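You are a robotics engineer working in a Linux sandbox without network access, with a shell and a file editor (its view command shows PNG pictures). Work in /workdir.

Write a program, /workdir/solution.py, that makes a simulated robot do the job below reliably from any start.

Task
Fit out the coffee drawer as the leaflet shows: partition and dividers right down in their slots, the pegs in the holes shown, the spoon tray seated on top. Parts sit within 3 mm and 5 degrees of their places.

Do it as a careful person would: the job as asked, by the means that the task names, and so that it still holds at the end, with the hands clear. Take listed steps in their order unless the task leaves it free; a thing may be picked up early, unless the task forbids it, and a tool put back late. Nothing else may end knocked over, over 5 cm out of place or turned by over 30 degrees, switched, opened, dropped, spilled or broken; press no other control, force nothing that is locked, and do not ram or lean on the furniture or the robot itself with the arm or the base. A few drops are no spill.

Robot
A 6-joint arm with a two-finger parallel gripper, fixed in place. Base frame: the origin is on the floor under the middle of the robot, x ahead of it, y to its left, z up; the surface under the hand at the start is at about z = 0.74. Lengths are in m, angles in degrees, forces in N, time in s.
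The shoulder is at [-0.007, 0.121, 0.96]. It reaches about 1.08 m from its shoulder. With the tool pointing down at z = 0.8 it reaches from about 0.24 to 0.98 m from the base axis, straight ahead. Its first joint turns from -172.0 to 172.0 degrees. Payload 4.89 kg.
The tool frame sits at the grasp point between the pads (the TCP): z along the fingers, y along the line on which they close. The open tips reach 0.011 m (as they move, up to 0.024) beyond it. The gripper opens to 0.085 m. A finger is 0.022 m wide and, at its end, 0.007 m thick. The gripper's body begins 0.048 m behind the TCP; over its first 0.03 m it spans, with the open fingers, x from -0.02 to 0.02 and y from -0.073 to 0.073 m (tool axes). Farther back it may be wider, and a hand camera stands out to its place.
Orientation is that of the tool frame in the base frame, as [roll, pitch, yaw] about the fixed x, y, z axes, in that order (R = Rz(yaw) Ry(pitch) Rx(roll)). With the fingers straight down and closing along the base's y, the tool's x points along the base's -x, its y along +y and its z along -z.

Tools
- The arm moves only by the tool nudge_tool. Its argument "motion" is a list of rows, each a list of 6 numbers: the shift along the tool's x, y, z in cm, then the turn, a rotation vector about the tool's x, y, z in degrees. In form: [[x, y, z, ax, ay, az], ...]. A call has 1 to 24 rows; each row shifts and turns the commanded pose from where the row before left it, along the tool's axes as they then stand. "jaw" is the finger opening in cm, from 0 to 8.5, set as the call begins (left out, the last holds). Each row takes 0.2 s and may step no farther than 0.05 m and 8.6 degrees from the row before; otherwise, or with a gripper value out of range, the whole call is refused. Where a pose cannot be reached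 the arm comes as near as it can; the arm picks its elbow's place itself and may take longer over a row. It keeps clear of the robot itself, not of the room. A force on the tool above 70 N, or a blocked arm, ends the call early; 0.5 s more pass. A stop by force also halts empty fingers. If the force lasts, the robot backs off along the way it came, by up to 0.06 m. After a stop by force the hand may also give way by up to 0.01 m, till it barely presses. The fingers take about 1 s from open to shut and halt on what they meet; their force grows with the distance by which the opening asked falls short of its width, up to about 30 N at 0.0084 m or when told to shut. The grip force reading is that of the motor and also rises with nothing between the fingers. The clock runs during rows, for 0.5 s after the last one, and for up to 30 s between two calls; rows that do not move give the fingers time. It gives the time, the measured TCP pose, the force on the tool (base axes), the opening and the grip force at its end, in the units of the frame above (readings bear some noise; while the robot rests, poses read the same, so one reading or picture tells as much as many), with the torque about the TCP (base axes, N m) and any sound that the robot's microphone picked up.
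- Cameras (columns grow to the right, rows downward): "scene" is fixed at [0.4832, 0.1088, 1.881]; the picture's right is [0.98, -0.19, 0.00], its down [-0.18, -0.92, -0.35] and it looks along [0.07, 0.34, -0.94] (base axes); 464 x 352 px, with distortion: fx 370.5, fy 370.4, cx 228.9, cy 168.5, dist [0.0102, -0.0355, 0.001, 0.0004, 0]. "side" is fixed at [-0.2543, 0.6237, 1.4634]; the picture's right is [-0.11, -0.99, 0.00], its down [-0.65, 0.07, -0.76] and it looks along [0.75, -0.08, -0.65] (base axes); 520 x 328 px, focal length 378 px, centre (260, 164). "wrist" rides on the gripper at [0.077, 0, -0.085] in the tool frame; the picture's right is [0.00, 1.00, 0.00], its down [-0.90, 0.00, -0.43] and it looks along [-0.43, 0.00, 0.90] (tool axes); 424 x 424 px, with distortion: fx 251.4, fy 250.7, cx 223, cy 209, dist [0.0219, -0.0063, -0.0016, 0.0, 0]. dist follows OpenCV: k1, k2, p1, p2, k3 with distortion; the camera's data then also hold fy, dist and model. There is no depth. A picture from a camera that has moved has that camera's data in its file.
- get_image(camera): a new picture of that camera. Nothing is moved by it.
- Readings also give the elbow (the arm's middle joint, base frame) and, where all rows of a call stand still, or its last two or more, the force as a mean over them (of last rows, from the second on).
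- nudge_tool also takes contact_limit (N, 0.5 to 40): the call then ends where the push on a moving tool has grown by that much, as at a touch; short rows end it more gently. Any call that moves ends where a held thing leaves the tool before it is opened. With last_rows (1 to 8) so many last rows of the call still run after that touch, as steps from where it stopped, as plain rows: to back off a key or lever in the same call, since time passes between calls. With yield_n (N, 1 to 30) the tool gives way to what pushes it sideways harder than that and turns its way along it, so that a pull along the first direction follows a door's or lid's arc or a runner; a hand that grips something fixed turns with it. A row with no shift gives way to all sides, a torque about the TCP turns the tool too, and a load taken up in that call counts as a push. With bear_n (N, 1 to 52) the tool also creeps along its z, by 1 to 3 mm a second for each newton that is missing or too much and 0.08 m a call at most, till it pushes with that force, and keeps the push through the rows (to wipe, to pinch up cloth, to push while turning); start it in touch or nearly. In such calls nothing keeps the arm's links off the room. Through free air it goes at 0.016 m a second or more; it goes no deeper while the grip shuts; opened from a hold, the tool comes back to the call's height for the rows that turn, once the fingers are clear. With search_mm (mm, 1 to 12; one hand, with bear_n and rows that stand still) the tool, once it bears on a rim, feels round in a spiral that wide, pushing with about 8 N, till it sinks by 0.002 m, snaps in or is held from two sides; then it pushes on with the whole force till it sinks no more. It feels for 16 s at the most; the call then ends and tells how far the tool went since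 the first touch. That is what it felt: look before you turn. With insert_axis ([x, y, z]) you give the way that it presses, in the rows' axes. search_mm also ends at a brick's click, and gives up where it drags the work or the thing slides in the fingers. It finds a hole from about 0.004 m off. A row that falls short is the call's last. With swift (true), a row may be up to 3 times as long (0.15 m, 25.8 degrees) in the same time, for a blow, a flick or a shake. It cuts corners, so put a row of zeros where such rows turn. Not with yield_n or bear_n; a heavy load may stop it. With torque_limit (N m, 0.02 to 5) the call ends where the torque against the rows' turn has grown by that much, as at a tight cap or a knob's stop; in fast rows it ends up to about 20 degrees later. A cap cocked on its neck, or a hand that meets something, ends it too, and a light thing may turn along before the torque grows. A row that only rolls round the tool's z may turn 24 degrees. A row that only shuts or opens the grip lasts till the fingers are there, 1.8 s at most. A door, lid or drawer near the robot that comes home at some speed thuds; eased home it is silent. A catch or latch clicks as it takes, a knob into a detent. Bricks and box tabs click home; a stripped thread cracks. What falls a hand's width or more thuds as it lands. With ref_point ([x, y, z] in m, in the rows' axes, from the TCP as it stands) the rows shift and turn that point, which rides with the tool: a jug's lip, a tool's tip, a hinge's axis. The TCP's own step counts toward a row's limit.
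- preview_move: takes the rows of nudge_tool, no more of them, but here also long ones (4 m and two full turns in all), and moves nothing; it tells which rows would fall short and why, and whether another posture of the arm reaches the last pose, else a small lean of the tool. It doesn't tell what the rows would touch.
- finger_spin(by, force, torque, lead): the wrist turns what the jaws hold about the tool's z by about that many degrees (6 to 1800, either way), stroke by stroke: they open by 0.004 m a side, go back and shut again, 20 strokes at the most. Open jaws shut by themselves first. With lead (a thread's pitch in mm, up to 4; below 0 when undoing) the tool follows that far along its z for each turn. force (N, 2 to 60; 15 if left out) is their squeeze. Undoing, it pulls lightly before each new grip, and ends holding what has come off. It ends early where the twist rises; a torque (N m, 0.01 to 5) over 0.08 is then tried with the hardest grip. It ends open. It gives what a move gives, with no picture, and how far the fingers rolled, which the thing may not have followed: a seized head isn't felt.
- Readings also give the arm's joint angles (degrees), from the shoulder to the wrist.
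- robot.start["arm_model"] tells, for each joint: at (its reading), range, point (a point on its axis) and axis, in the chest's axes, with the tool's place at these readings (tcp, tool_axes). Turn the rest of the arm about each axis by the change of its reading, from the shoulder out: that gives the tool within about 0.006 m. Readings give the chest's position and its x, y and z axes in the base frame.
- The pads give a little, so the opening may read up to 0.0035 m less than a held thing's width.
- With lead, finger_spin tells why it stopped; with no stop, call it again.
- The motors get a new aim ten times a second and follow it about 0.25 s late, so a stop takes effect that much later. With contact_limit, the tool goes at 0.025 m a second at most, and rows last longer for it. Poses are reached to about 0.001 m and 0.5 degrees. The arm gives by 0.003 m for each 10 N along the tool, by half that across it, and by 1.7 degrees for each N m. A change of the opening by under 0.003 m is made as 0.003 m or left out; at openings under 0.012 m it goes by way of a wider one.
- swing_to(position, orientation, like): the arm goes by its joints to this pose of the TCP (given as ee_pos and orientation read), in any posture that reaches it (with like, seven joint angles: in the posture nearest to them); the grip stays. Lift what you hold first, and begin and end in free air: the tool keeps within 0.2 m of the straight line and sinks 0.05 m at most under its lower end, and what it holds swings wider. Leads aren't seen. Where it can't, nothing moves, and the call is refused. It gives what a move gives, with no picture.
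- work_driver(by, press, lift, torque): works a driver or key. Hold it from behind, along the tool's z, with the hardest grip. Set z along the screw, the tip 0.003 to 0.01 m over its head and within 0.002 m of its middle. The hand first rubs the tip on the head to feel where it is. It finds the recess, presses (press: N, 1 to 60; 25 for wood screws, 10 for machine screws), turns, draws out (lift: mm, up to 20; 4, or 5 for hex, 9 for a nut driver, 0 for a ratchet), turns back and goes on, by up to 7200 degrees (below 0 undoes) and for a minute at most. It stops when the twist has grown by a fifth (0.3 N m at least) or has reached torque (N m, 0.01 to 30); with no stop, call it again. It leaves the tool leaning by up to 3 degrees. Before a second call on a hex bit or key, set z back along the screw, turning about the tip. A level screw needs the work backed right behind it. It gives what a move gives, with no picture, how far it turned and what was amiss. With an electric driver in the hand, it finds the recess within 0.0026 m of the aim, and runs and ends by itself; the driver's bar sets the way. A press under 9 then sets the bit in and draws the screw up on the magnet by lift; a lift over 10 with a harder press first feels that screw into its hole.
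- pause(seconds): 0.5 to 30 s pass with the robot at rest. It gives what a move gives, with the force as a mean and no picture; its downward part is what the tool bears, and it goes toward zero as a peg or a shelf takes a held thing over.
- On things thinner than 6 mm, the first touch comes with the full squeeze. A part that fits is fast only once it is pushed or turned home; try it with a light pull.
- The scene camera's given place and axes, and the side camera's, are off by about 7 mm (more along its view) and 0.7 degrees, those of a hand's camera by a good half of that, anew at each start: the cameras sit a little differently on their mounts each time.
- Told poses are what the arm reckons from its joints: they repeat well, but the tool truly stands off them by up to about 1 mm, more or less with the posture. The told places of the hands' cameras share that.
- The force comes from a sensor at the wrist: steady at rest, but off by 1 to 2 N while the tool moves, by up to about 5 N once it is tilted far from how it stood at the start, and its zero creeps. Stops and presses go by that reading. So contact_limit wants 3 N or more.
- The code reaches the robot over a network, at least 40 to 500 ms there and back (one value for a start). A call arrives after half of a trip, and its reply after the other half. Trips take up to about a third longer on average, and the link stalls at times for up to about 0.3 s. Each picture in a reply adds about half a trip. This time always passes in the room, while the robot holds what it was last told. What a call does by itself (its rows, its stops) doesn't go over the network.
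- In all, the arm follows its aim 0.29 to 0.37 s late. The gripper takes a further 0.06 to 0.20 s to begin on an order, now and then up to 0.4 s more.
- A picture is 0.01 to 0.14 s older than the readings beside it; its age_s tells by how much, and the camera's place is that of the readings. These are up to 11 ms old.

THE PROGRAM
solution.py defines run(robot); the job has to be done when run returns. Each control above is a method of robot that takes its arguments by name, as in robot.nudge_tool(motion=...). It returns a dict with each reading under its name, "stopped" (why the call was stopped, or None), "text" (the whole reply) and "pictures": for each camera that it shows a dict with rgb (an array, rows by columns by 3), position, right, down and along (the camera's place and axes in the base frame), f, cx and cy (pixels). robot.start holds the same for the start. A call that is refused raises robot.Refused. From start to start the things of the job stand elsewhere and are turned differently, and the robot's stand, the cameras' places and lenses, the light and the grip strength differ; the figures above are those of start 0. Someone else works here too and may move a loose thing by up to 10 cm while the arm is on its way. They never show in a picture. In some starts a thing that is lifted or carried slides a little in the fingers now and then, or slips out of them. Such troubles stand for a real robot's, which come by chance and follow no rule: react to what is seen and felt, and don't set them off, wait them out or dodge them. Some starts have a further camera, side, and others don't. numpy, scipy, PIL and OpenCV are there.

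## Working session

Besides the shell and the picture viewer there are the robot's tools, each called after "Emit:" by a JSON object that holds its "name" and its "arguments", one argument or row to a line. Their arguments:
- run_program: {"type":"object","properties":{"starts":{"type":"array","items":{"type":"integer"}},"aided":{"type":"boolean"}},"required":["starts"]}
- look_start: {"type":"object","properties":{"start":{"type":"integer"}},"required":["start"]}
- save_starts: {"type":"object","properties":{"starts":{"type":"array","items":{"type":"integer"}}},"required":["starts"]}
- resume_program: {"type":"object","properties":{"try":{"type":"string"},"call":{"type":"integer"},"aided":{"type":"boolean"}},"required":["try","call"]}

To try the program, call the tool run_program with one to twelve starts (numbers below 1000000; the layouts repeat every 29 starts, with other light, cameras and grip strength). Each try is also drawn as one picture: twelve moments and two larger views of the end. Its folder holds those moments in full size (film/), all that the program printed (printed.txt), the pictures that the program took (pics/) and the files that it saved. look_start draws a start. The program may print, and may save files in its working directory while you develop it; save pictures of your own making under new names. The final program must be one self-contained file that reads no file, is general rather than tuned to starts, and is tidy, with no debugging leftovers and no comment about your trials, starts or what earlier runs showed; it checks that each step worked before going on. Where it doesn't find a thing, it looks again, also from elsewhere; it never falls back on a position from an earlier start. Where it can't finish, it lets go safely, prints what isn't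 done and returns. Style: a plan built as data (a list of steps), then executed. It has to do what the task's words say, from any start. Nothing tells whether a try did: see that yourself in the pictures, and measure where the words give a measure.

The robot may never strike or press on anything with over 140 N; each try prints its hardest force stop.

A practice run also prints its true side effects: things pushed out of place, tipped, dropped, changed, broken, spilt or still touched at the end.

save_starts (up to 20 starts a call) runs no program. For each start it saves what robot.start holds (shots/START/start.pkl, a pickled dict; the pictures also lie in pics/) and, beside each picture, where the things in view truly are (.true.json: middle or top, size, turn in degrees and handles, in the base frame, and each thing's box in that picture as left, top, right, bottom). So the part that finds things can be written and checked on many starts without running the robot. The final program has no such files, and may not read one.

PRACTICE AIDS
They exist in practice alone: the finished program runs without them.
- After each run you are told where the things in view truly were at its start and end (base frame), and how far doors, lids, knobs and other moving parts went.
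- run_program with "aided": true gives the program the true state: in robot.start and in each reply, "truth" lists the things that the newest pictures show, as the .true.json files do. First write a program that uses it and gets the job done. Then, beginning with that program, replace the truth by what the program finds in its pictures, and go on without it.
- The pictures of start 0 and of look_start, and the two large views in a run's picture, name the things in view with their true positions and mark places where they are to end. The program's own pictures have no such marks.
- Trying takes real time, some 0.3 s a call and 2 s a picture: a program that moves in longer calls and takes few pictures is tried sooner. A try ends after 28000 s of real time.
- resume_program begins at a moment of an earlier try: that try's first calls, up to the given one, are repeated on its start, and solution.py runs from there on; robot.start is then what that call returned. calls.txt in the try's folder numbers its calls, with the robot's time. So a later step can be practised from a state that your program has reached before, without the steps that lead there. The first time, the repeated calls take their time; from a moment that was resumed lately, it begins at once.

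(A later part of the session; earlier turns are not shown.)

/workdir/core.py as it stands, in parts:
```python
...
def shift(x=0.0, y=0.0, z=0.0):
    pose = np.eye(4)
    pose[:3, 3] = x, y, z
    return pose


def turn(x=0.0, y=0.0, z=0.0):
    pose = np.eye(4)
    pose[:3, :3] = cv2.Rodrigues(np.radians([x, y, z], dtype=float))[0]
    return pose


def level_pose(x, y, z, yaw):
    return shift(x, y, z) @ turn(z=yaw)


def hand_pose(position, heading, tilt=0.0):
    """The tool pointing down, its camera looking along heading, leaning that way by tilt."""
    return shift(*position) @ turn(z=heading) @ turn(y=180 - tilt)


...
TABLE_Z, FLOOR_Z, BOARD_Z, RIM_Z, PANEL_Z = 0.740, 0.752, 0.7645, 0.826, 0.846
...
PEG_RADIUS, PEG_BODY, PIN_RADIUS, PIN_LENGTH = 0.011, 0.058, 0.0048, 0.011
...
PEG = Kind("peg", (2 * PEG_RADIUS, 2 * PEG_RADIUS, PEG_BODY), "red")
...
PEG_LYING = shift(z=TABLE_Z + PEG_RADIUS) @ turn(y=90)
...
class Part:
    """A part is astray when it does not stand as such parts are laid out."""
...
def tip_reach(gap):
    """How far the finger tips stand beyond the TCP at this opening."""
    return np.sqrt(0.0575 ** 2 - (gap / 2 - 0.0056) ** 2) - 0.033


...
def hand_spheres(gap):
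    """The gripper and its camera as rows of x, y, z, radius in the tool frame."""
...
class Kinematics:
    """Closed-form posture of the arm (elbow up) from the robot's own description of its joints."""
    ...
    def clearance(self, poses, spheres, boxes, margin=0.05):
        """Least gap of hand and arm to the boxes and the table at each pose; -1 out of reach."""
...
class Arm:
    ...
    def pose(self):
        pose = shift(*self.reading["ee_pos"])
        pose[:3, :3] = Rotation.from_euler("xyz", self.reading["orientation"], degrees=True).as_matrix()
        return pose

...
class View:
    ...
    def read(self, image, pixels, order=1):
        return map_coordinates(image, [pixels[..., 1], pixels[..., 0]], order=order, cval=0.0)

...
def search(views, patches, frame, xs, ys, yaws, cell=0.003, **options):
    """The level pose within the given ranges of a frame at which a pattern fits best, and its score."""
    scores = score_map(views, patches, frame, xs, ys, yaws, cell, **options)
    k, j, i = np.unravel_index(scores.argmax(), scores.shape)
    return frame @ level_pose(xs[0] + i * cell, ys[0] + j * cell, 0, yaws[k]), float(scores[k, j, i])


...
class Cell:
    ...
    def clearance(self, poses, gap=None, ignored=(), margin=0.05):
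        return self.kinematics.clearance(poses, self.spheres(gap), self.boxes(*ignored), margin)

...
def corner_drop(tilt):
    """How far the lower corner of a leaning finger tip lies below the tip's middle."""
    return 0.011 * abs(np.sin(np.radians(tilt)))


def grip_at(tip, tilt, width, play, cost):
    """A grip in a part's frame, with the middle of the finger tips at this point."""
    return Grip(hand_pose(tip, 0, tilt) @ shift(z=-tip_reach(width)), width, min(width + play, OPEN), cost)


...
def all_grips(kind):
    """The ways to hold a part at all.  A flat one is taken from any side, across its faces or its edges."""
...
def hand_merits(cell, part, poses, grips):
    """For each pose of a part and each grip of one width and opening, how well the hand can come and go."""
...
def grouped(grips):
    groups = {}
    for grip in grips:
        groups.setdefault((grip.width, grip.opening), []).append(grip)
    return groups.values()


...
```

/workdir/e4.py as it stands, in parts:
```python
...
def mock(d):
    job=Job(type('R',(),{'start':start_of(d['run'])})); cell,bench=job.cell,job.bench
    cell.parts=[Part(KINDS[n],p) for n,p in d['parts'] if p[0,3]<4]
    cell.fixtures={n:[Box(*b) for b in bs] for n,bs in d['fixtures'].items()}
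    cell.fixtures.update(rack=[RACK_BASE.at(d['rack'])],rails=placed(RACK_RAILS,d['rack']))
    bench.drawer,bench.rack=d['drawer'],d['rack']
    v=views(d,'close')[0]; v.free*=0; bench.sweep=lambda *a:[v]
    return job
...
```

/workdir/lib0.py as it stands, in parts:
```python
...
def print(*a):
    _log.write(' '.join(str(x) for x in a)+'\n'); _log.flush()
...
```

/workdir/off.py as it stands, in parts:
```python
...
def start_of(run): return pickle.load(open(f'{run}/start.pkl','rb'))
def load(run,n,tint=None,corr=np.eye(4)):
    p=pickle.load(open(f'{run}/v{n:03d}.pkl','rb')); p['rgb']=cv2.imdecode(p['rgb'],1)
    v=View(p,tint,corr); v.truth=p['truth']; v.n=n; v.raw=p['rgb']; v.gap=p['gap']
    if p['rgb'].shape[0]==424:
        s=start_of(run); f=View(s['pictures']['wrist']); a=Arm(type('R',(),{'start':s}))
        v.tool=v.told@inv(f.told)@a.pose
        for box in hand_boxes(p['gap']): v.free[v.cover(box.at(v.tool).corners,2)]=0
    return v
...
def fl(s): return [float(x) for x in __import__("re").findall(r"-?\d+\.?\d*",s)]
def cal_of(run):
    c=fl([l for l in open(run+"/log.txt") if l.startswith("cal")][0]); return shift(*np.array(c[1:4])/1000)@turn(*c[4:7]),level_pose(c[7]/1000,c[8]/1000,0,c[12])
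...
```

Emit:
{"name": "run_program", "arguments": {
  "starts": [73,74,75,76,77,78,79,80,81,82,83,84],
  "aided": false
}}

```text
start 73: the program ran to its end; ended at 971 s after 411 calls; force stops 0; side effects: none; picture: runs/046_start73/film.png
truly, at the start (base frame, m): coffee drawer middle [0.62, 0.458, 0.793], turned -44.0 degrees; drawer partition middle [0.36, 0.608, 0.781], turned 36.0 degrees; long divider middle [0.339, 0.637, 0.771], turned 36.0 degrees; long divider middle [0.317, 0.666, 0.771], turned 36.0 degrees; cross divider middle [0.296, 0.695, 0.771], turned 36.0 degrees; cross divider middle [0.275, 0.724, 0.771], turned 36.0 degrees; cross divider middle [0.253, 0.753, 0.771], turned 36.0 degrees; saucer peg middle [0.638, 0.156, 0.774], turned -63.0 degrees; saucer peg middle [0.824, 0.301, 0.783], turned -43.0 degrees; saucer peg middle [0.86, 0.34, 0.783], turned -43.0 degrees; saucer peg middle [0.931, 0.344, 0.774], turned -7.0 degrees; spoon tray middle [0.984, 0.25, 0.754], turned 120.0 degrees
truly, at the end (base frame, m): coffee drawer middle [0.619, 0.458, 0.793], turned -44.0 degrees; drawer partition middle [0.638, 0.478, 0.787], turned 46.0 degrees; long divider middle [0.592, 0.523, 0.777], turned 46.0 degrees; long divider middle [0.55, 0.564, 0.777], turned 46.0 degrees; cross divider middle [0.571, 0.543, 0.777], turned -44.0 degrees; cross divider middle [0.607, 0.58, 0.777], turned -44.0 degrees; cross divider middle [0.535, 0.506, 0.777], turned -44.0 degrees; saucer peg middle [0.703, 0.482, 0.787], turned -75.0 degrees; saucer peg middle [0.772, 0.415, 0.787], turned -72.0 degrees; saucer peg middle [0.636, 0.412, 0.787], turned -58.0 degrees; saucer peg middle [0.705, 0.346, 0.787], turned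 -75.0 degrees; spoon tray middle [0.571, 0.543, 0.808], turned 136.0 degrees; slotted divider holder middle [0.307, 0.68, 0.75], turned -54.0 degrees
The drawer is fitted out.

start 74: the program ran to its end; ended at 914 s after 429 calls; force stops 0; side effects: none; picture: runs/046_start74/film.png
truly, at the start (base frame, m): coffee drawer middle [0.719, -0.052, 0.793], turned -89.0 degrees; drawer partition middle [0.721, 0.212, 0.781], turned 18.0 degrees; long divider middle [0.71, 0.247, 0.771], turned 18.0 degrees; long divider middle [0.699, 0.281, 0.771], turned 18.0 degrees; cross divider middle [0.688, 0.315, 0.771], turned 18.0 degrees; cross divider middle [0.677, 0.349, 0.771], turned 18.0 degrees; cross divider middle [0.666, 0.384, 0.771], turned 18.0 degrees; saucer peg middle [0.536, -0.308, 0.774], turned -17.0 degrees; saucer peg middle [0.756, -0.329, 0.783], turned -91.0 degrees; saucer peg middle [0.837, -0.39, 0.751], turned -168.0 degrees; saucer peg middle [1.011, -0.315, 0.774], turned -174.0 degrees; spoon tray middle [0.727, -0.506, 0.754], turned -122.0 degrees
truly, at the end (base frame, m): coffee drawer middle [0.719, -0.052, 0.793], turned -89.0 degrees; drawer partition middle [0.747, -0.051, 0.787], turned 1.0 degrees; long divider middle [0.746, 0.014, 0.777], turned 1.0 degrees; long divider middle [0.745, 0.072, 0.777], turned 1.0 degrees; cross divider middle [0.745, 0.043, 0.777], turned -89.0 degrees; cross divider middle [0.797, 0.043, 0.777], turned -89.0 degrees; cross divider middle [0.693, 0.042, 0.777], turned -89.0 degrees; saucer peg middle [0.797, -0.191, 0.787], turned -46.0 degrees; saucer peg middle [0.796, -0.095, 0.787], turned -106.0 degrees; saucer peg middle [0.701, -0.192, 0.787], turned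 91.0 degrees; saucer peg middle [0.7, -0.096, 0.787], turned -71.0 degrees; spoon tray middle [0.745, 0.042, 0.808], turned -89.0 degrees; slotted divider holder middle [0.693, 0.298, 0.75], turned -72.0 degrees
The drawer is fitted out.

start 75: the program ran to its end; ended at 945 s after 458 calls; force stops 0; side effects: none; picture: runs/046_start75/film.png
truly, at the start (base frame, m): coffee drawer middle [0.513, 0.422, 0.793], turned -37.0 degrees; drawer partition middle [0.227, 0.543, 0.781], turned 21.0 degrees; long divider middle [0.214, 0.577, 0.771], turned 21.0 degrees; long divider middle [0.201, 0.611, 0.771], turned 21.0 degrees; cross divider middle [0.188, 0.644, 0.771], turned 21.0 degrees; cross divider middle [0.175, 0.678, 0.771], turned 21.0 degrees; cross divider middle [0.162, 0.712, 0.771], turned 21.0 degrees; saucer peg middle [0.541, 0.09, 0.774], turned 17.0 degrees; saucer peg middle [0.75, 0.257, 0.783], turned -34.0 degrees; saucer peg middle [0.828, 0.267, 0.751], turned -125.0 degrees; saucer peg middle [0.867, 0.374, 0.774], turned -2.0 degrees; spoon tray middle [0.789, 0.119, 0.754], turned 130.0 degrees; slotted divider holder middle [0.195, 0.627, 0.75], turned -69.0 degrees
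truly, at the end (base frame, m): coffee drawer middle [0.513, 0.422, 0.793], turned -37.0 degrees; drawer partition middle [0.53, 0.445, 0.787], turned 53.0 degrees; long divider middle [0.478, 0.484, 0.777], turned 53.0 degrees; long divider middle [0.431, 0.519, 0.777], turned 53.0 degrees; cross divider middle [0.455, 0.501, 0.777], turned -37.0 degrees; cross divider middle [0.486, 0.543, 0.777], turned -37.0 degrees; cross divider middle [0.423, 0.46, 0.777], turned -37.0 degrees; saucer peg middle [0.536, 0.38, 0.787], turned 18.0 degrees; saucer peg middle [0.67, 0.399, 0.787], turned -64.0 degrees; saucer peg middle [0.612, 0.322, 0.787], turned 23.0 degrees; saucer peg middle [0.594, 0.456, 0.787], turned -16.0 degrees; spoon tray middle [0.454, 0.502, 0.808], turned 142.0 degrees; slotted divider holder middle [0.194, 0.628, 0.75], turned -69.0 degrees; leaflet middle [0.681, 0.645, 0.949], turned -37.0 degrees
front right peg: the peg is not where it was
The drawer is fitted out.

start 76: the program ran to its end; ended at 808 s after 395 calls; force stops 0; side effects: none; picture: runs/046_start76/film.png
truly, at the start (base frame, m): coffee drawer middle [0.564, 0.478, 0.793], turned -39.0 degrees; drawer partition middle [0.395, 0.698, 0.781], turned 58.0 degrees; long divider middle [0.364, 0.717, 0.771], turned 58.0 degrees; long divider middle [0.334, 0.736, 0.771], turned 58.0 degrees; cross divider middle [0.303, 0.755, 0.771], turned 58.0 degrees; cross divider middle [0.272, 0.774, 0.771], turned 58.0 degrees; cross divider middle [0.242, 0.793, 0.771], turned 58.0 degrees; saucer peg middle [0.743, 0.273, 0.774], turned 7.0 degrees; saucer peg middle [0.859, 0.377, 0.783], turned -40.0 degrees; saucer peg middle [0.893, 0.419, 0.783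], turned -40.0 degrees; saucer peg middle [0.911, 0.365, 0.774], turned 128.0 degrees; spoon tray middle [0.93, 0.203, 0.754], turned -87.0 degrees; slotted divider holder middle [0.318, 0.745, 0.75], turned -32.0 degrees
truly, at the end (base frame, m): coffee drawer middle [0.564, 0.478, 0.793], turned -39.0 degrees; drawer partition middle [0.581, 0.5, 0.787], turned 51.0 degrees; long divider middle [0.531, 0.541, 0.777], turned 51.0 degrees; long divider middle [0.485, 0.577, 0.777], turned 51.0 degrees; cross divider middle [0.508, 0.559, 0.777], turned -39.0 degrees; cross divider middle [0.541, 0.599, 0.777], turned -39.0 degrees; cross divider middle [0.475, 0.518, 0.777], turned -39.0 degrees; saucer peg middle [0.646, 0.509, 0.787], turned -8.0 degrees; saucer peg middle [0.72, 0.449, 0.787], turned -69.0 degrees; saucer peg middle [0.585, 0.435, 0.787], turned 95.0 degrees; saucer peg middle [0.66, 0.375, 0.787], turned 53.0 degrees; spoon tray middle [0.507, 0.559, 0.808], turned -39.0 degrees
The drawer is fitted out.

start 77: the program ran to its end; ended at 2176 s after 1038 calls; force stops 0; side effects: none; picture: runs/046_start77/film.png
truly, at the start (base frame, m): coffee drawer middle [0.557, 0.469, 0.793], turned -47.0 degrees; drawer partition middle [0.317, 0.605, 0.781], turned 54.0 degrees; long divider middle [0.288, 0.626, 0.771], turned 54.0 degrees; long divider middle [0.258, 0.647, 0.771], turned 54.0 degrees; cross divider middle [0.229, 0.668, 0.771], turned 54.0 degrees; cross divider middle [0.2, 0.689, 0.771], turned 54.0 degrees; cross divider middle [0.171, 0.71, 0.771], turned 54.0 degrees; saucer peg middle [0.766, 0.16, 0.774], turned -137.0 degrees; saucer peg middle [0.766, 0.295, 0.783], turned -37.0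 degrees; saucer peg middle [0.84, 0.319, 0.774], turned -25.0 degrees; saucer peg middle [0.913, 0.508, 0.774], turned 173.0 degrees; spoon tray middle [0.948, 0.255, 0.754], turned 87.0 degrees; drilled peg block middle [0.782, 0.317, 0.75], turned -37.0 degrees
truly, at the end (base frame, m): coffee drawer middle [0.557, 0.469, 0.793], turned -47.0 degrees; drawer partition middle [0.577, 0.488, 0.787], turned 43.0 degrees; long divider middle [0.532, 0.535, 0.777], turned 43.0 degrees; long divider middle [0.492, 0.577, 0.777], turned 43.0 degrees; cross divider middle [0.512, 0.556, 0.777], turned -47.0 degrees; cross divider middle [0.55, 0.591, 0.777], turned -47.0 degrees; cross divider middle [0.474, 0.52, 0.777], turned -47.0 degrees; saucer peg middle [0.642, 0.488, 0.787], turned -152.0 degrees; saucer peg middle [0.708, 0.418, 0.787], turned -83.0 degrees; saucer peg middle [0.572, 0.423, 0.787], turned -55.0 degrees; saucer peg middle [1.049, 0.498, 0.751], turned 159.0 degrees; spoon tray middle [0.948, 0.255, 0.754], turned 87.0 degrees; drilled peg block middle [0.782, 0.317, 0.75], turned -37.0 degrees
partition: stopped in row 3: the held thing left the tool; the commanded pose is now the measured one
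front right peg: stopped in row 3: the held thing left the tool; the commanded pose is now the measured one
front right peg: no grip reaches the peg
front right peg: no grip reaches the peg
front right peg: no grip reaches the peg
front right peg: no grip reaches the peg
front right peg: no grip reaches the peg
front right peg: no grip reaches the peg
front right peg: no grip reaches the peg
front right peg: no grip reaches the peg
front right peg: no grip reaches the peg
front right peg: no grip reaches the peg
front right peg: no grip reaches the peg
front right peg: no grip reaches the peg
front right peg: no grip reaches the peg
front right peg: no grip reaches the peg
front right peg: no grip reaches the peg
front right peg: no grip reaches the peg
front right peg: no grip reaches the peg
front right peg: no grip reaches the peg
front right peg: no grip reaches the peg
front right peg: no grip reaches the peg
front right peg: no grip reaches the peg
front right peg: no grip reaches the peg
front right peg: no grip reaches the peg
front right peg: no grip reaches the peg
front right peg: no grip reaches the peg
front right peg: no grip reaches the peg
front right peg: no grip reaches the peg
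front right peg: no grip reaches the peg
front right peg: no grip reaches the peg
front right peg: no grip reaches the peg
front right peg: no grip reaches the peg
Stopped: the front right peg would not go in
Not done: front right peg, spoon tray

start 78: the program ran to its end; ended at 995 s after 409 calls; force stops 0; side effects: none; picture: runs/046_start78/film.png
truly, at the start (base frame, m): coffee drawer middle [0.513, 0.427, 0.793], turned -40.0 degrees; drawer partition middle [0.203, 0.495, 0.781], turned 33.0 degrees; long divider middle [0.183, 0.525, 0.771], turned 33.0 degrees; long divider middle [0.164, 0.555, 0.771], turned 33.0 degrees; cross divider middle [0.144, 0.586, 0.771], turned 33.0 degrees; cross divider middle [0.125, 0.616, 0.771], turned 33.0 degrees; cross divider middle [0.105, 0.646, 0.771], turned 33.0 degrees; saucer peg middle [0.655, 0.109, 0.774], turned 120.0 degrees; saucer peg middle [0.789, 0.201, 0.774], turned 70.0 degrees; saucer peg middle [0.75, 0.281, 0.783], turned -37.0 degrees; saucer peg middle [0.816, 0.247, 0.774], turned -138.0 degrees; spoon tray middle [0.795, 0.041, 0.754], turned -74.0 degrees; slotted divider holder middle [0.154, 0.571, 0.75], turned -57.0 degrees
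truly, at the end (base frame, m): coffee drawer middle [0.513, 0.427, 0.793], turned -40.0 degrees; drawer partition middle [0.531, 0.449, 0.787], turned 50.0 degrees; long divider middle [0.482, 0.491, 0.777], turned 50.0 degrees; long divider middle [0.437, 0.529, 0.777], turned 50.0 degrees; cross divider middle [0.459, 0.51, 0.777], turned -40.0 degrees; cross divider middle [0.493, 0.549, 0.777], turned -40.0 degrees; cross divider middle [0.426, 0.47, 0.777], turned -40.0 degrees; saucer peg middle [0.606, 0.321, 0.787], turned 105.0 degrees; saucer peg middle [0.533, 0.383, 0.787], turned 54.0 degrees; saucer peg middle [0.668, 0.395, 0.787], turned -67.0 degrees; saucer peg middle [0.595, 0.457, 0.787], turned -154.0 degrees; spoon tray middle [0.46, 0.51, 0.808], turned -40.0 degrees; slotted divider holder middle [0.154, 0.571, 0.75], turned -57.0 degrees; leaflet middle [0.681, 0.645, 0.949], turned -37.0 degrees
The drawer is fitted out.

start 79: the program ran to its end; ended at 936 s after 420 calls; force stops 0; side effects: none; picture: runs/046_start79/film.png
truly, at the start (base frame, m): coffee drawer middle [0.548, 0.387, 0.793], turned -37.0 degrees; drawer partition middle [0.308, 0.561, 0.781], turned 80.0 degrees; long divider middle [0.272, 0.567, 0.771], turned 80.0 degrees; long divider middle [0.237, 0.573, 0.771], turned 80.0 degrees; cross divider middle [0.202, 0.58, 0.771], turned 80.0 degrees; cross divider middle [0.166, 0.586, 0.771], turned 80.0 degrees; cross divider middle [0.131, 0.592, 0.771], turned 80.0 degrees; saucer peg middle [0.651, 0.036, 0.774], turned -100.0 degrees; saucer peg middle [0.767, 0.167, 0.783], turned -48.0 degrees; saucer peg middle [0.808, 0.202, 0.783], turned -48.0 degrees; saucer peg middle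 [0.759, 0.244, 0.774], turned 136.0 degrees; spoon tray middle [0.858, 0.111, 0.754], turned 136.0 degrees; drilled peg block middle [0.787, 0.184, 0.75], turned -48.0 degrees
truly, at the end (base frame, m): coffee drawer middle [0.548, 0.387, 0.793], turned -37.0 degrees; drawer partition middle [0.565, 0.41, 0.787], turned 53.0 degrees; long divider middle [0.513, 0.448, 0.777], turned 53.0 degrees; long divider middle [0.466, 0.484, 0.777], turned 53.0 degrees; cross divider middle [0.49, 0.466, 0.777], turned -37.0 degrees; cross divider middle [0.521, 0.508, 0.777], turned -37.0 degrees; cross divider middle [0.459, 0.424, 0.777], turned -37.0 degrees; saucer peg middle [0.706, 0.363, 0.787], turned -115.0 degrees; saucer peg middle [0.572, 0.345, 0.787], turned -48.0 degrees; saucer peg middle [0.648, 0.287, 0.787], turned -63.0 degrees; saucer peg middle [0.629, 0.421, 0.787], turned 120.0 degrees; spoon tray middle [0.49, 0.465, 0.808], turned 143.0 degrees; slotted divider holder middle [0.219, 0.577, 0.75], turned -10.0 degrees; leaflet middle [0.716, 0.61, 0.949], turned -37.0 degrees
The drawer is fitted out.

start 80: the program ran to its end; ended at 1077 s after 484 calls; force stops 0; side effects: none; picture: runs/046_start80/film.png
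truly, at the start (base frame, m): coffee drawer middle [0.628, -0.174, 0.793], turned -89.0 degrees; drawer partition middle [0.667, 0.141, 0.781], turned -10.0 degrees; long divider middle [0.674, 0.176, 0.771], turned -10.0 degrees; long divider middle [0.68, 0.212, 0.771], turned -10.0 degrees; cross divider middle [0.686, 0.247, 0.771], turned -10.0 degrees; cross divider middle [0.692, 0.283, 0.771], turned -10.0 degrees; cross divider middle [0.699, 0.318, 0.771], turned -10.0 degrees; saucer peg middle [0.543, -0.501, 0.774], turned 103.0 degrees; saucer peg middle [0.638, -0.509, 0.774], turned -12.0 degrees; saucer peg middle [0.702, -0.486, 0.774], turned 102.0 degrees; saucer peg middle [0.781, -0.492, 0.751], turned -2.0 degrees; spoon tray middle [0.746, -0.627, 0.754], turned -8.0 degrees
truly, at the end (base frame, m): coffee drawer middle [0.628, -0.174, 0.793], turned -89.0 degrees; drawer partition middle [0.656, -0.173, 0.787], turned 1.0 degrees; long divider middle [0.655, -0.109, 0.777], turned 1.0 degrees; long divider middle [0.654, -0.05, 0.777], turned 1.0 degrees; cross divider middle [0.654, -0.079, 0.777], turned -89.0 degrees; cross divider middle [0.706, -0.078, 0.777], turned -89.0 degrees; cross divider middle [0.603, -0.08, 0.777], turned -89.0 degrees; saucer peg middle [0.704, -0.217, 0.787], turned 102.0 degrees; saucer peg middle [0.706, -0.313, 0.787], turned -27.0 degrees; saucer peg middle [0.608, -0.218, 0.787], turned 102.0 degrees; saucer peg middle [0.61, -0.314, 0.787], turned 88.0 degrees; spoon tray middle [0.656, -0.08, 0.808], turned -89.0 degrees; slotted divider holder middle [0.683, 0.229, 0.75], turned -100.0 degrees; leaflet middle [0.938, -0.125, 0.949], turned -82.0 degrees
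front right peg: stopped in row 20: the held thing left the tool; the commanded pose is now the measured one
front right peg: stopped in row 19: the held thing left the tool; the commanded pose is now the measured one
spoon tray: the spoon tray is not where it was
The drawer is fitted out.

start 81: the program ran to its end; ended at 1220 s after 492 calls; force stops 0; side effects: none; picture: runs/046_start81/film.png
truly, at the start (base frame, m): coffee drawer middle [0.615, 0.366, 0.793], turned -44.0 degrees; drawer partition middle [0.365, 0.501, 0.781], turned 37.0 degrees; long divider middle [0.343, 0.53, 0.771], turned 37.0 degrees; long divider middle [0.321, 0.558, 0.771], turned 37.0 degrees; cross divider middle [0.3, 0.587, 0.771], turned 37.0 degrees; cross divider middle [0.278, 0.616, 0.771], turned 37.0 degrees; cross divider middle [0.256, 0.645, 0.771], turned 37.0 degrees; saucer peg middle [0.742, 0.166, 0.751], turned 123.0 degrees; saucer peg middle [0.834, 0.22, 0.783], turned -42.0 degrees; saucer peg middle [0.903, 0.208, 0.751], turned -131.0 degrees; saucer peg middle [0.958, 0.351, 0.774], turned 152.0 degrees; spoon tray middle [0.873, 0.084, 0.754], turned -72.0 degrees; slotted divider holder middle [0.311, 0.573, 0.75], turned -53.0 degrees
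truly, at the end (base frame, m): coffee drawer middle [0.615, 0.366, 0.793], turned -44.0 degrees; drawer partition middle [0.634, 0.386, 0.787], turned 46.0 degrees; long divider middle [0.588, 0.432, 0.777], turned 46.0 degrees; long divider middle [0.546, 0.472, 0.777], turned 46.0 degrees; cross divider middle [0.567, 0.452, 0.777], turned -44.0 degrees; cross divider middle [0.603, 0.489, 0.777], turned -44.0 degrees; cross divider middle [0.53, 0.415, 0.777], turned -44.0 degrees; saucer peg middle [0.701, 0.254, 0.787], turned 163.0 degrees; saucer peg middle [0.699, 0.39, 0.787], turned -56.0 degrees; saucer peg middle [0.632, 0.321, 0.787], turned 46.0 degrees; saucer peg middle [0.768, 0.323, 0.787], turned 137.0 degrees; spoon tray middle [0.567, 0.451, 0.808], turned -44.0 degrees; slotted divider holder middle [0.31, 0.573, 0.75], turned -53.0 degrees
The drawer is fitted out.

start 82: the program ran to its end; ended at 1014 s after 409 calls; force stops 0; side effects: none; picture: runs/046_start82/film.png
truly, at the start (base frame, m): coffee drawer middle [0.591, 0.442, 0.793], turned -47.0 degrees; drawer partition middle [0.398, 0.638, 0.781], turned 56.0 degrees; long divider middle [0.368, 0.658, 0.771], turned 56.0 degrees; long divider middle [0.338, 0.678, 0.771], turned 56.0 degrees; cross divider middle [0.308, 0.699, 0.771], turned 56.0 degrees; cross divider middle [0.279, 0.719, 0.771], turned 56.0 degrees; cross divider middle [0.249, 0.739, 0.771], turned 56.0 degrees; saucer peg middle [0.735, 0.196, 0.774], turned 80.0 degrees; saucer peg middle [0.828, 0.307, 0.783], turned -57.0 degrees; saucer peg middle [0.873, 0.337, 0.783], turned -57.0 degrees; saucer peg middle [0.944, 0.335, 0.774], turned 25.0 degrees; spoon tray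 middle [0.975, 0.194, 0.754], turned 55.0 degrees
truly, at the end (base frame, m): coffee drawer middle [0.59, 0.442, 0.793], turned -47.0 degrees; drawer partition middle [0.611, 0.461, 0.787], turned 43.0 degrees; long divider middle [0.567, 0.509, 0.777], turned 43.0 degrees; long divider middle [0.527, 0.551, 0.777], turned 43.0 degrees; cross divider middle [0.547, 0.53, 0.777], turned -47.0 degrees; cross divider middle [0.585, 0.565, 0.777], turned -47.0 degrees; cross divider middle [0.509, 0.494, 0.777], turned -47.0 degrees; saucer peg middle [0.675, 0.461, 0.787], turned 72.0 degrees; saucer peg middle [0.604, 0.396, 0.787], turned -78.0 degrees; saucer peg middle [0.741, 0.39, 0.787], turned -101.0 degrees; saucer peg middle [0.669, 0.325, 0.787], turned -65.0 degrees; spoon tray middle [0.547, 0.53, 0.808], turned 133.0 degrees; slotted divider holder middle [0.324, 0.688, 0.75], turned -34.0 degrees
The drawer is fitted out.

start 83: the program ran to its end; ended at 877 s after 405 calls; force stops 0; side effects: none; picture: runs/046_start83/film.png
truly, at the start (base frame, m): coffee drawer middle [0.513, 0.422, 0.793], turned -37.0 degrees; drawer partition middle [0.261, 0.605, 0.781], turned 86.0 degrees; long divider middle [0.225, 0.608, 0.771], turned 86.0 degrees; long divider middle [0.189, 0.61, 0.771], turned 86.0 degrees; cross divider middle [0.153, 0.613, 0.771], turned 86.0 degrees; cross divider middle [0.117, 0.615, 0.771], turned 86.0 degrees; cross divider middle [0.081, 0.617, 0.771], turned 86.0 degrees; saucer peg middle [0.629, 0.155, 0.774], turned 151.0 degrees; saucer peg middle [0.761, 0.293, 0.783], turned -50.0 degrees; saucer peg middle [0.766, 0.207, 0.774], turned 44.0 degrees; saucer peg middle [0.841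, 0.257, 0.774], turned 159.0 degrees; spoon tray middle [0.885, 0.1, 0.754], turned 145.0 degrees; slotted divider holder middle [0.171, 0.611, 0.75], turned -4.0 degrees
truly, at the end (base frame, m): coffee drawer middle [0.512, 0.422, 0.793], turned -37.0 degrees; drawer partition middle [0.529, 0.445, 0.787], turned 53.0 degrees; long divider middle [0.477, 0.482, 0.777], turned 53.0 degrees; long divider middle [0.43, 0.518, 0.777], turned 53.0 degrees; cross divider middle [0.453, 0.501, 0.777], turned -37.0 degrees; cross divider middle [0.484, 0.542, 0.777], turned -37.0 degrees; cross divider middle [0.422, 0.459, 0.777], turned -37.0 degrees; saucer peg middle [0.612, 0.321, 0.787], turned 152.0 degrees; saucer peg middle [0.593, 0.456, 0.787], turned -65.0 degrees; saucer peg middle [0.536, 0.38, 0.787], turned 28.0 degrees; saucer peg middle [0.67, 0.399, 0.787], turned 129.0 degrees; spoon tray middle [0.452, 0.5, 0.808], turned 143.0 degrees; slotted divider holder middle [0.171, 0.611, 0.75], turned -4.0 degrees; leaflet middle [0.681, 0.645, 0.949], turned -37.0 degrees
The drawer is fitted out.

start 84: the program ran to its end; ended at 1120 s after 533 calls; force stops 0; side effects: none; picture: runs/046_start84/film.png
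truly, at the start (base frame, m): coffee drawer middle [0.539, 0.456, 0.793], turned -40.0 degrees; drawer partition middle [0.285, 0.563, 0.781], turned 48.0 degrees; long divider middle [0.259, 0.587, 0.771], turned 48.0 degrees; long divider middle [0.232, 0.611, 0.771], turned 48.0 degrees; cross divider middle [0.205, 0.636, 0.771], turned 48.0 degrees; cross divider middle [0.178, 0.66, 0.771], turned 48.0 degrees; cross divider middle [0.151, 0.684, 0.771], turned 48.0 degrees; saucer peg middle [0.628, 0.227, 0.751], turned 67.0 degrees; saucer peg middle [0.785, 0.156, 0.774], turned -110.0 degrees; saucer peg middle [0.862, 0.395, 0.774], turned 151.0 degrees; saucer peg middle [0.868, 0.449, 0.774], turned 42.0 degrees; spoon tray middle [1.041, 0.35, 0.754], turned 104.0 degrees; drilled peg block middle [0.731, 0.249, 0.75], turned -42.0 degrees
truly, at the end (base frame, m): coffee drawer middle [0.539, 0.456, 0.793], turned -40.0 degrees; drawer partition middle [0.557, 0.478, 0.787], turned 50.0 degrees; long divider middle [0.507, 0.519, 0.777], turned 50.0 degrees; long divider middle [0.462, 0.556, 0.777], turned 50.0 degrees; cross divider middle [0.484, 0.538, 0.777], turned -40.0 degrees; cross divider middle [0.518, 0.578, 0.777], turned -39.0 degrees; cross divider middle [0.451, 0.498, 0.777], turned -40.0 degrees; saucer peg middle [0.633, 0.351, 0.787], turned -101.0 degrees; saucer peg middle [0.695, 0.425, 0.787], turned -124.0 degrees; saucer peg middle [0.621, 0.486, 0.787], turned 136.0 degrees; saucer peg middle [0.559, 0.412, 0.787], turned 162.0 degrees; spoon tray middle [0.485, 0.538, 0.808], turned 140.0 degrees; slotted divider holder middle [0.219, 0.623, 0.75], turned -42.0 degrees
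spoon tray: stopped in row 5: the held thing left the tool; the commanded pose is now the measured one
The drawer is fitted out.
```

View /workdir/runs/046_start77/film.png

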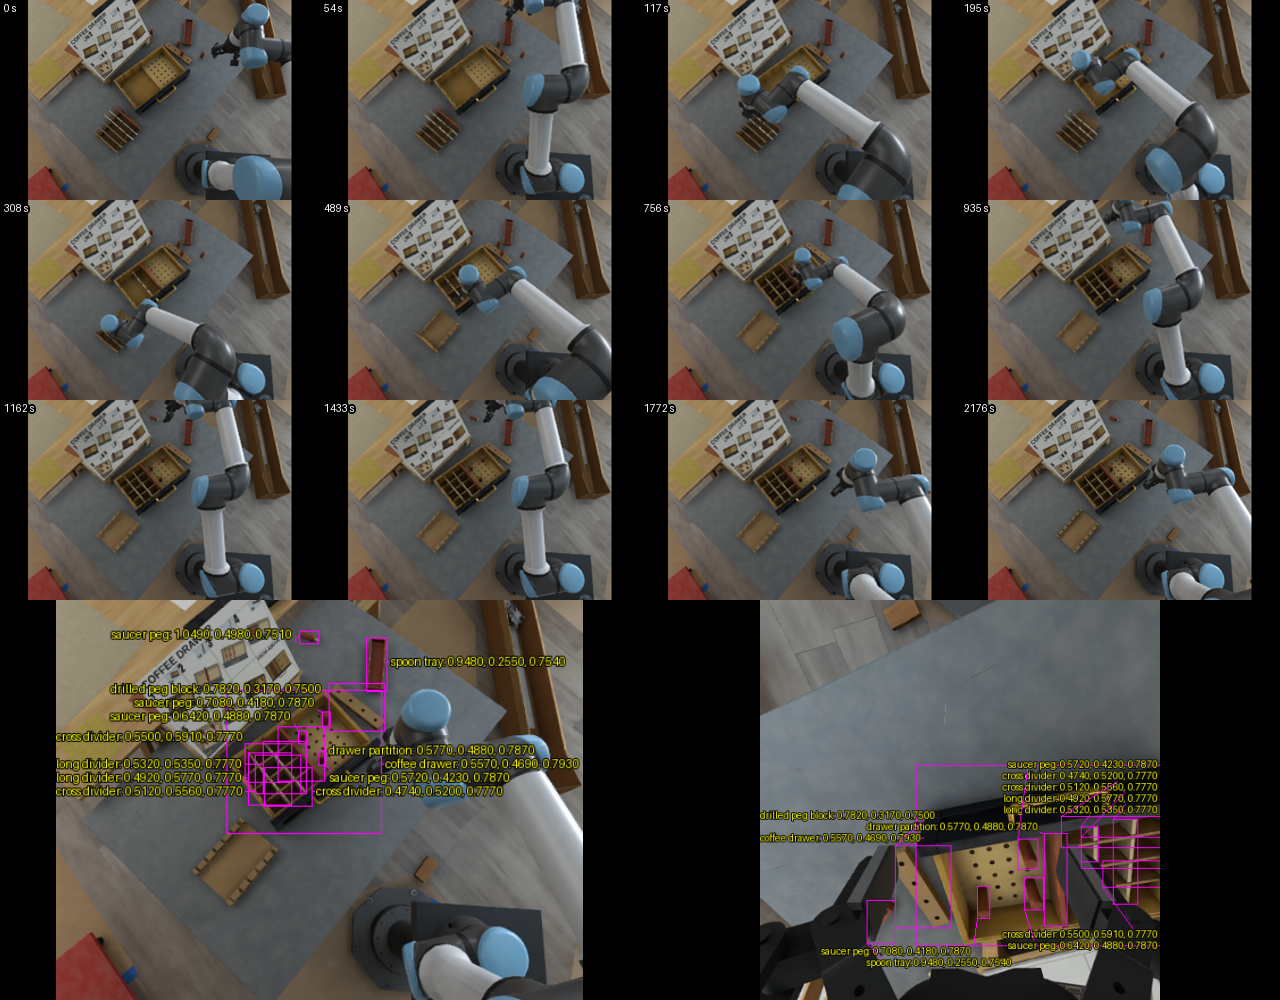

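```bash
cd /workdir; ls runs/046_start77 runs/046_start77/pics | head -30; ls runs/046_start77/pics | wc -l; grep -n -i -E "left|stop" runs/046_start77/calls.txt | head; sed -n 470,480p runs/046_start77/calls.txt
```

```text
runs/046_start77:
calls.txt
film
film.png
pics
printed.txt
solution.py

runs/046_start77/pics:
000_scene.json
000_scene.png
000_side.json
000_side.png
000_wrist.json
000_wrist.png
004_wrist.json
004_wrist.png
006_wrist.json
006_wrist.png
009_wrist.json
009_wrist.png
011_wrist.json
011_wrist.png
013_wrist.json
013_wrist.png
016_wrist.json
016_wrist.png
018_wrist.json
018_wrist.png
021_wrist.json
760
470 971.6 s nudge_tool
471 976.5 s nudge_tool
472 976.5 s get_image
473 979.5 s nudge_tool
474 979.6 s get_image
475 981.0 s nudge_tool
476 981.0 s get_image
477 984.0 s nudge_tool
478 984.1 s get_image
479 987.0 s nudge_tool
480 990.8 s nudge_tool
```

```bash
cd /workdir && awk '$2>740 && $2<960' runs/046_start77/calls.txt | awk '{printf "%s:%s:%s ", $1,int($2),substr($4,1,1)}'; echo; cat mont.py | head -20; ls runs/046_start77/pics | grep png | sed -n 125,175p | tr '\n' ' '
```

```text
362:740:n 363:745:n 364:747:n 365:748:n 366:750:n 367:751:n 368:753:n 369:756:n 370:757:n 371:758:n 372:764:n 373:765:n 374:765:g 375:769:n 376:769:g 377:774:n 378:774:g 379:776:n 380:780:n 381:780:g 382:783:n 383:785:n 384:786:n 385:788:n 386:789:n 387:795:n 388:795:g 389:798:n 390:798:g 391:799:n 392:799:g 393:802:n 394:802:g 395:805:n 396:809:n 397:809:g 398:811:n 399:811:g 400:813:n 401:813:g 402:815:n 403:815:g 404:822:n 405:822:g 406:835:n 407:836:n 408:841:n 409:841:g 410:844:n 411:844:g 412:845:n 413:845:g 414:849:n 415:849:g 416:851:n 417:855:n 418:855:g 419:857:n 420:857:g 421:859:n 422:859:g 423:861:n 424:861:g 425:868:n 426:868:g 427:880:n 428:881:n 429:886:n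 430:886:g 431:889:n 432:889:g 433:891:n 434:891:g 435:894:n 436:894:g 437:897:n 438:900:n 439:900:g 440:902:n 441:902:g 442:904:n 443:904:g 444:906:n 445:906:g 446:913:n 447:913:g 448:926:n 449:927:n 450:932:n 451:932:g 452:935:n 453:935:g 454:936:n 455:936:g 456:939:n 457:939:g 458:942:n 459:946:n 460:946:g 461:948:n 462:948:g 463:949:n 464:949:g 465:952:n 466:952:g 467:958:n 468:958:g 
import sys,cv2,numpy as np
def mont(ims,cols,labels=None):
    h=max(i.shape[0] for i in ims); w=max(i.shape[1] for i in ims)
    rows=(len(ims)+cols-1)//cols
    out=np.zeros((rows*h,cols*w,3),np.uint8)
    for k,i in enumerate(ims):
        y,x=k//cols*h,k%cols*w
        out[y:y+i.shape[0],x:x+i.shape[1]]=i
        if labels: cv2.putText(out,str(labels[k]),(x+4,y+16),0,0.55,(0,255,255),2)
    return out
if __name__=='__main__':
    out=sys.argv[1]; cols=int(sys.argv[2]); s=float(sys.argv[3])
    fs=sys.argv[4:]
    ims=[cv2.resize(cv2.imread(f),None,fx=s,fy=s,interpolation=cv2.INTER_CUBIC if s>1 else cv2.INTER_AREA) for f in fs]
    cv2.imwrite(out,mont(ims,cols,[f.replace('shots/','').replace('/pics/',' ')[-22:-4] for f in fs]))
319_wrist.png 321_wrist.png 323_wrist.png 326_wrist.png 335_wrist.png 352_wrist.png 354_wrist.png 356_wrist.png 359_wrist.png 375_wrist.png 377_wrist.png 380_wrist.png 383_wrist.png 399_wrist.png 401_wrist.png 403_wrist.png 406_wrist.png 422_wrist.png 424_wrist.png 426_wrist.png 429_wrist.png 436_wrist.png 439_wrist.png 441_wrist.png 443_wrist.png 446_wrist.png 448_wrist.png 450_wrist.png 452_wrist.png 454_wrist.png 459_wrist.png 461_wrist.png 463_wrist.png 465_wrist.png 468_wrist.png 470_wrist.png 472_wrist.png 474_wrist.png 476_wrist.png 481_wrist.png 483_wrist.png 485_wrist.png 487_wrist.png 490_wrist.png 492_wrist.png 494_wrist.png 496_wrist.png 498_wrist.png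 502_wrist.png 505_wrist.png 507_wrist.png 
```

```bash
cd /workdir && P=runs/046_start77/pics; python3 mont.py v/a.png 4 0.75 $P/429_wrist.png $P/436_wrist.png $P/439_wrist.png $P/441_wrist.png $P/443_wrist.png $P/446_wrist.png $P/448_wrist.png $P/450_wrist.png $P/452_wrist.png $P/454_wrist.png $P/459_wrist.png $P/461_wrist.png
```

```text
(no output)
```

View /workdir/v/a.png

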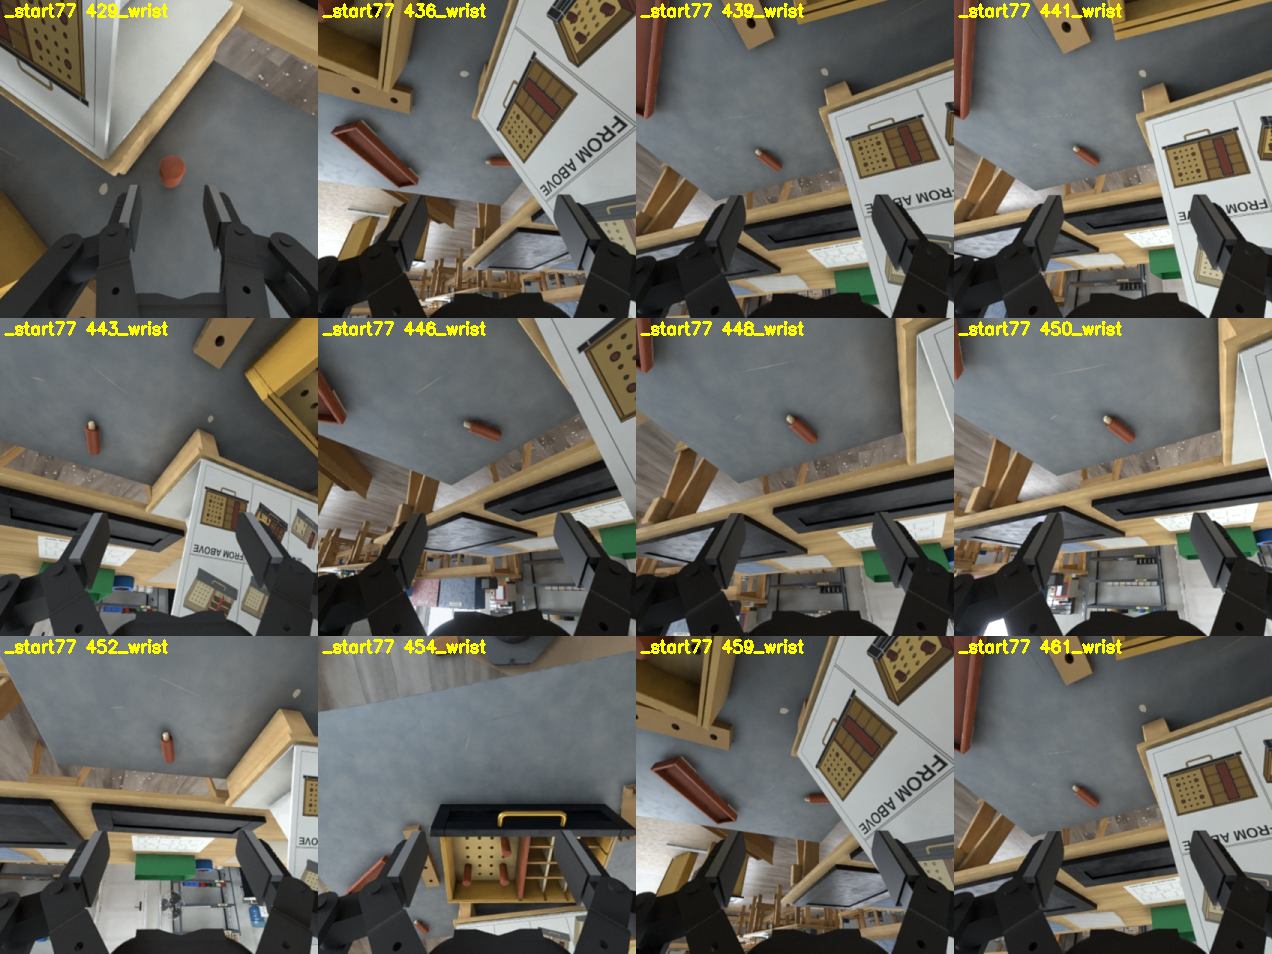

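```bash
cd /workdir && cat > e16.py <<'EOF'
from off import *
K=Kinematics(start_of('runs/043_start66'))
print(K.base,K.upper,K.fore,K.link,K.offset,K.tool)
for tilt in range(20,90,5):
    best=(0,)
    for head,roll in product(range(-60,61,10),(0,90,180,270)):
        rs=np.arange(0.95,1.2,0.002)
        T=np.array([hand_pose((K.base[0]+r,K.base[1],TABLE_Z+0.022+corner_drop(tilt)),head,tilt)@turn(z=roll)@shift(z=-tip_reach(0)) for r in rs])
        g=K.clearance(T,hand_spheres(0),[],0.005)
        ok=rs[g>0.002]
        if len(ok) and ok.max()>best[0]: best=(round(ok.max(),3),head,roll)
    print(tilt,best)
EOF
python3 e16.py; python3 -c "
import json;print(json.load(open('/workdir/runs/046_start77/pics/000_wrist.json')))"; ls shots | head -3; ls shots/19
```

```text
[ 5.990e-02 -1.000e-04  9.599e-01] 0.4250369256303909 0.39205531483926304 0.10002197152310496 0.13398584617140474 0.24204002413971332
20 (np.float64(1.006), -10, 0)
25 (np.float64(1.026), 0, 0)
30 (np.float64(1.042), 0, 0)
35 (np.float64(1.056), 0, 0)
40 (np.float64(1.068), 0, 0)
45 (np.float64(1.078), 0, 0)
50 (np.float64(1.086), 0, 0)
55 (np.float64(1.09), 0, 0)
60 (np.float64(1.082), 20, 90)
65 (np.float64(1.028), 50, 90)
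70 (np.float64(1.004), 60, 90)
75 (0,)
80 (0,)
85 (0,)
{'position': [0.5092, 0.1319, 1.1832], 'right': [-0.0001, 1.0, -0.0004], 'down': [0.9028, 0.0002, 0.4301], 'along': [0.4301, -0.0004, -0.9028], 'f': 251.4, 'cx': 223.0, 'cy': 209.0, 'fy': 250.7, 'dist': [0.0219, -0.0063, -0.0016, 0.0, 0], 'model': 'radial', 'age_s': 0.095}
0
1
10
pics
start.pkl
```

```bash
cd /workdir && cat > e17.py <<'EOF'
from off import *
import re,json
rs=[]
for s in range(29):
    seen={}
    for f in glob.glob(f'shots/{s}/pics/*.true.json'):
        d=json.load(open(f)); d=d if isinstance(d,list) else d.get('things',d)
        for t in d:
            if t['name'] in('saucer peg','spoon tray'): seen[tuple(np.round(t['centre'],2))]=t['name']
    r=[(round(float(np.hypot(c[0]-.06,c[1])),2),n[:2]) for c,n in seen.items()]
    rs.append(sorted(r,reverse=True)[:3]); print(s,rs[-1])
print()
for run in sorted(glob.glob('runs/0[2-4]*')):
    if not os.path.exists(run+'/log.txt'): continue
    L=open(run+'/log.txt').read().split('\n')
    for i,l in enumerate(L):
        if l.startswith('LOST'):
            why=next((x for x in L[max(0,i-4):i][::-1] if x.startswith('TROUBLE')),'')
            if 'practice' in why: continue
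            f=next((x for x in L[i:] if x.startswith('FOUND')),None)
            if f and 'peg' in l:
                a,b=np.array(fl(l)[:3]),np.array(fl(f)[:3]); print(run[5:],l[5:9],a.round(),b.round(),round(float(norm((a-b)[:2]))),re.search(r'row \d+',why).group(0) if 'row' in why else why)
EOF
python3 e17.py
```

```text
0 [(1.02, 'sa'), (0.93, 'sp'), (0.82, 'sa')]
1 [(0.89, 'sa'), (0.86, 'sp'), (0.81, 'sa')]
2 [(0.86, 'sa'), (0.85, 'sp'), (0.71, 'sa')]
3 [(0.88, 'sa'), (0.87, 'sa'), (0.81, 'sp')]
4 [(0.9, 'sa'), (0.83, 'sp'), (0.8, 'sa')]
5 [(0.91, 'sa'), (0.87, 'sp'), (0.72, 'sa')]
6 [(0.92, 'sp'), (0.89, 'sa'), (0.85, 'sa')]
7 [(0.87, 'sa'), (0.81, 'sp'), (0.76, 'sa')]
8 [(0.92, 'sa'), (0.81, 'sa'), (0.76, 'sa')]
9 [(1.04, 'sp'), (0.88, 'sa'), (0.87, 'sa')]
10 [(0.97, 'sa'), (0.85, 'sa'), (0.8, 'sa')]
11 [(0.99, 'sa'), (0.97, 'sp'), (0.86, 'sa')]
12 [(1.03, 'sa'), (1.02, 'sp'), (0.8, 'sa')]
13 [(0.98, 'sa'), (0.85, 'sp'), (0.84, 'sa')]
14 [(0.98, 'sa'), (0.93, 'sa'), (0.83, 'sa')]
15 [(0.95, 'sp'), (0.93, 'sa'), (0.87, 'sa')]
16 [(1.0, 'sa'), (0.87, 'sa'), (0.84, 'sp')]
17 [(0.89, 'sa'), (0.82, 'sa'), (0.74, 'sp')]
18 [(0.93, 'sa'), (0.92, 'sa'), (0.89, 'sp')]
19 [(0.99, 'sa'), (0.93, 'sp'), (0.84, 'sa')]
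20 [(0.8, 'sa'), (0.76, 'sa'), (0.74, 'sp')]
21 [(0.81, 'sp'), (0.78, 'sa'), (0.74, 'sa')]
22 [(0.93, 'sp'), (0.87, 'sa'), (0.81, 'sa')]
23 [(0.97, 'sa'), (0.87, 'sa'), (0.81, 'sp')]
24 [(0.94, 'sp'), (0.94, 'sa'), (0.88, 'sa')]
25 [(0.83, 'sp'), (0.82, 'sa'), (0.76, 'sa')]
26 [(1.04, 'sp'), (0.93, 'sa'), (0.89, 'sa')]
27 [(0.86, 'sa'), (0.83, 'sa'), (0.78, 'sa')]
28 [(0.85, 'sp'), (0.84, 'sa'), (0.82, 'sa')]

026_start29 peg  [ 23. -72. 885.] [ 27. -73. 803.] 4 row 24
028_start37 peg  [ 157. -282.  999.] [  98. -343.  752.] 85 row 9
033_start51 peg  [ 32.  32. 835.] [ 32.  33. 804.] 1 row 17
033_start51 peg  [ -9.  -9. 859.] [-40. -39. 776.] 43 row 12
033_start51 peg  [ 198. -230.  874.] [ 214. -241.  752.] 19 row 16
033_start52 peg  [136. -89. 781.] [117. -78. 752.] 22 row 3
034_start40 peg  [ 52. -24. 882.] [ 57.  -9. 803.] 16 row 5
035_start3 peg  [-35. -44. 868.] [-63.   8. 774.] 59 row 3
038_start65 peg  [243. 152. 810.] [217. 166. 752.] 30 row 3
038_start72 peg  [-32.  33. 820.] [  5.  66. 775.] 49 row 5
```

```bash
cd /workdir && cat > e18.py <<'EOF'
from e4 import *
job=mock(ALL[0]); cell,bench=job.cell,job.bench
run='runs/043_start66'; cell.kinematics=K=Kinematics(start_of(run)); _,D=cal_of(run); bench.drawer=D
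cell.fixtures={}; cell.parts=[]
def ends(past):
    return [grip_at((s*a,0,e*(PEG_BODY/2-past)), s*(90-e*(90-t)), 2*PEG_RADIUS, 0.012, 20) for t in (35,45,55) for e in (1,-1) for s in (1,-1) for a in (0,-0.003)]
base=all_grips(PEG)
sets={'now':base,'end8':base+ends(0.008),'end5':base+ends(0.005)}
def ok(part,grips): return any(np.isfinite(hand_merits(cell,part,part.pose@PEG.turns,g)).any() for g in grouped(grips))
for r in (1.0,1.02,1.04,1.06,1.07,1.08,1.09,1.10,1.11):
    out=[]
    for n,g in sets.items():
        row=''
        for yaw in range(0,360,15):
            p=Part(PEG,level_pose(K.base[0]+r,0,0,yaw)@PEG_LYING); row+='#' if ok(p,g) else '.'
        out.append(row)
    print(r,*out,flush=True)
EOF
timeout 560 python3 e18.py
```

```text
1.0 ##################.##### ##################.##### ##################.#####
1.02 #################..##### #################..##### #################..#####
1.04 #################..##### #################..##### #################..#####
1.06 ####.###.#######...#.### ####.###.#######...#.### ####.###.#######...#.###
1.07 ####..#...######......## ####..#...######......## ####..#...######......##
1.08 ###.......#####.......## ###.......#####.......## ###.......#####.......##
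1.09 ##.........###.........# ###.......#####.......## ###.......#####.......##
1.1 ........................ .#.........#.#.........# ###........####........#
1.11 ........................ ........................ ........................
```

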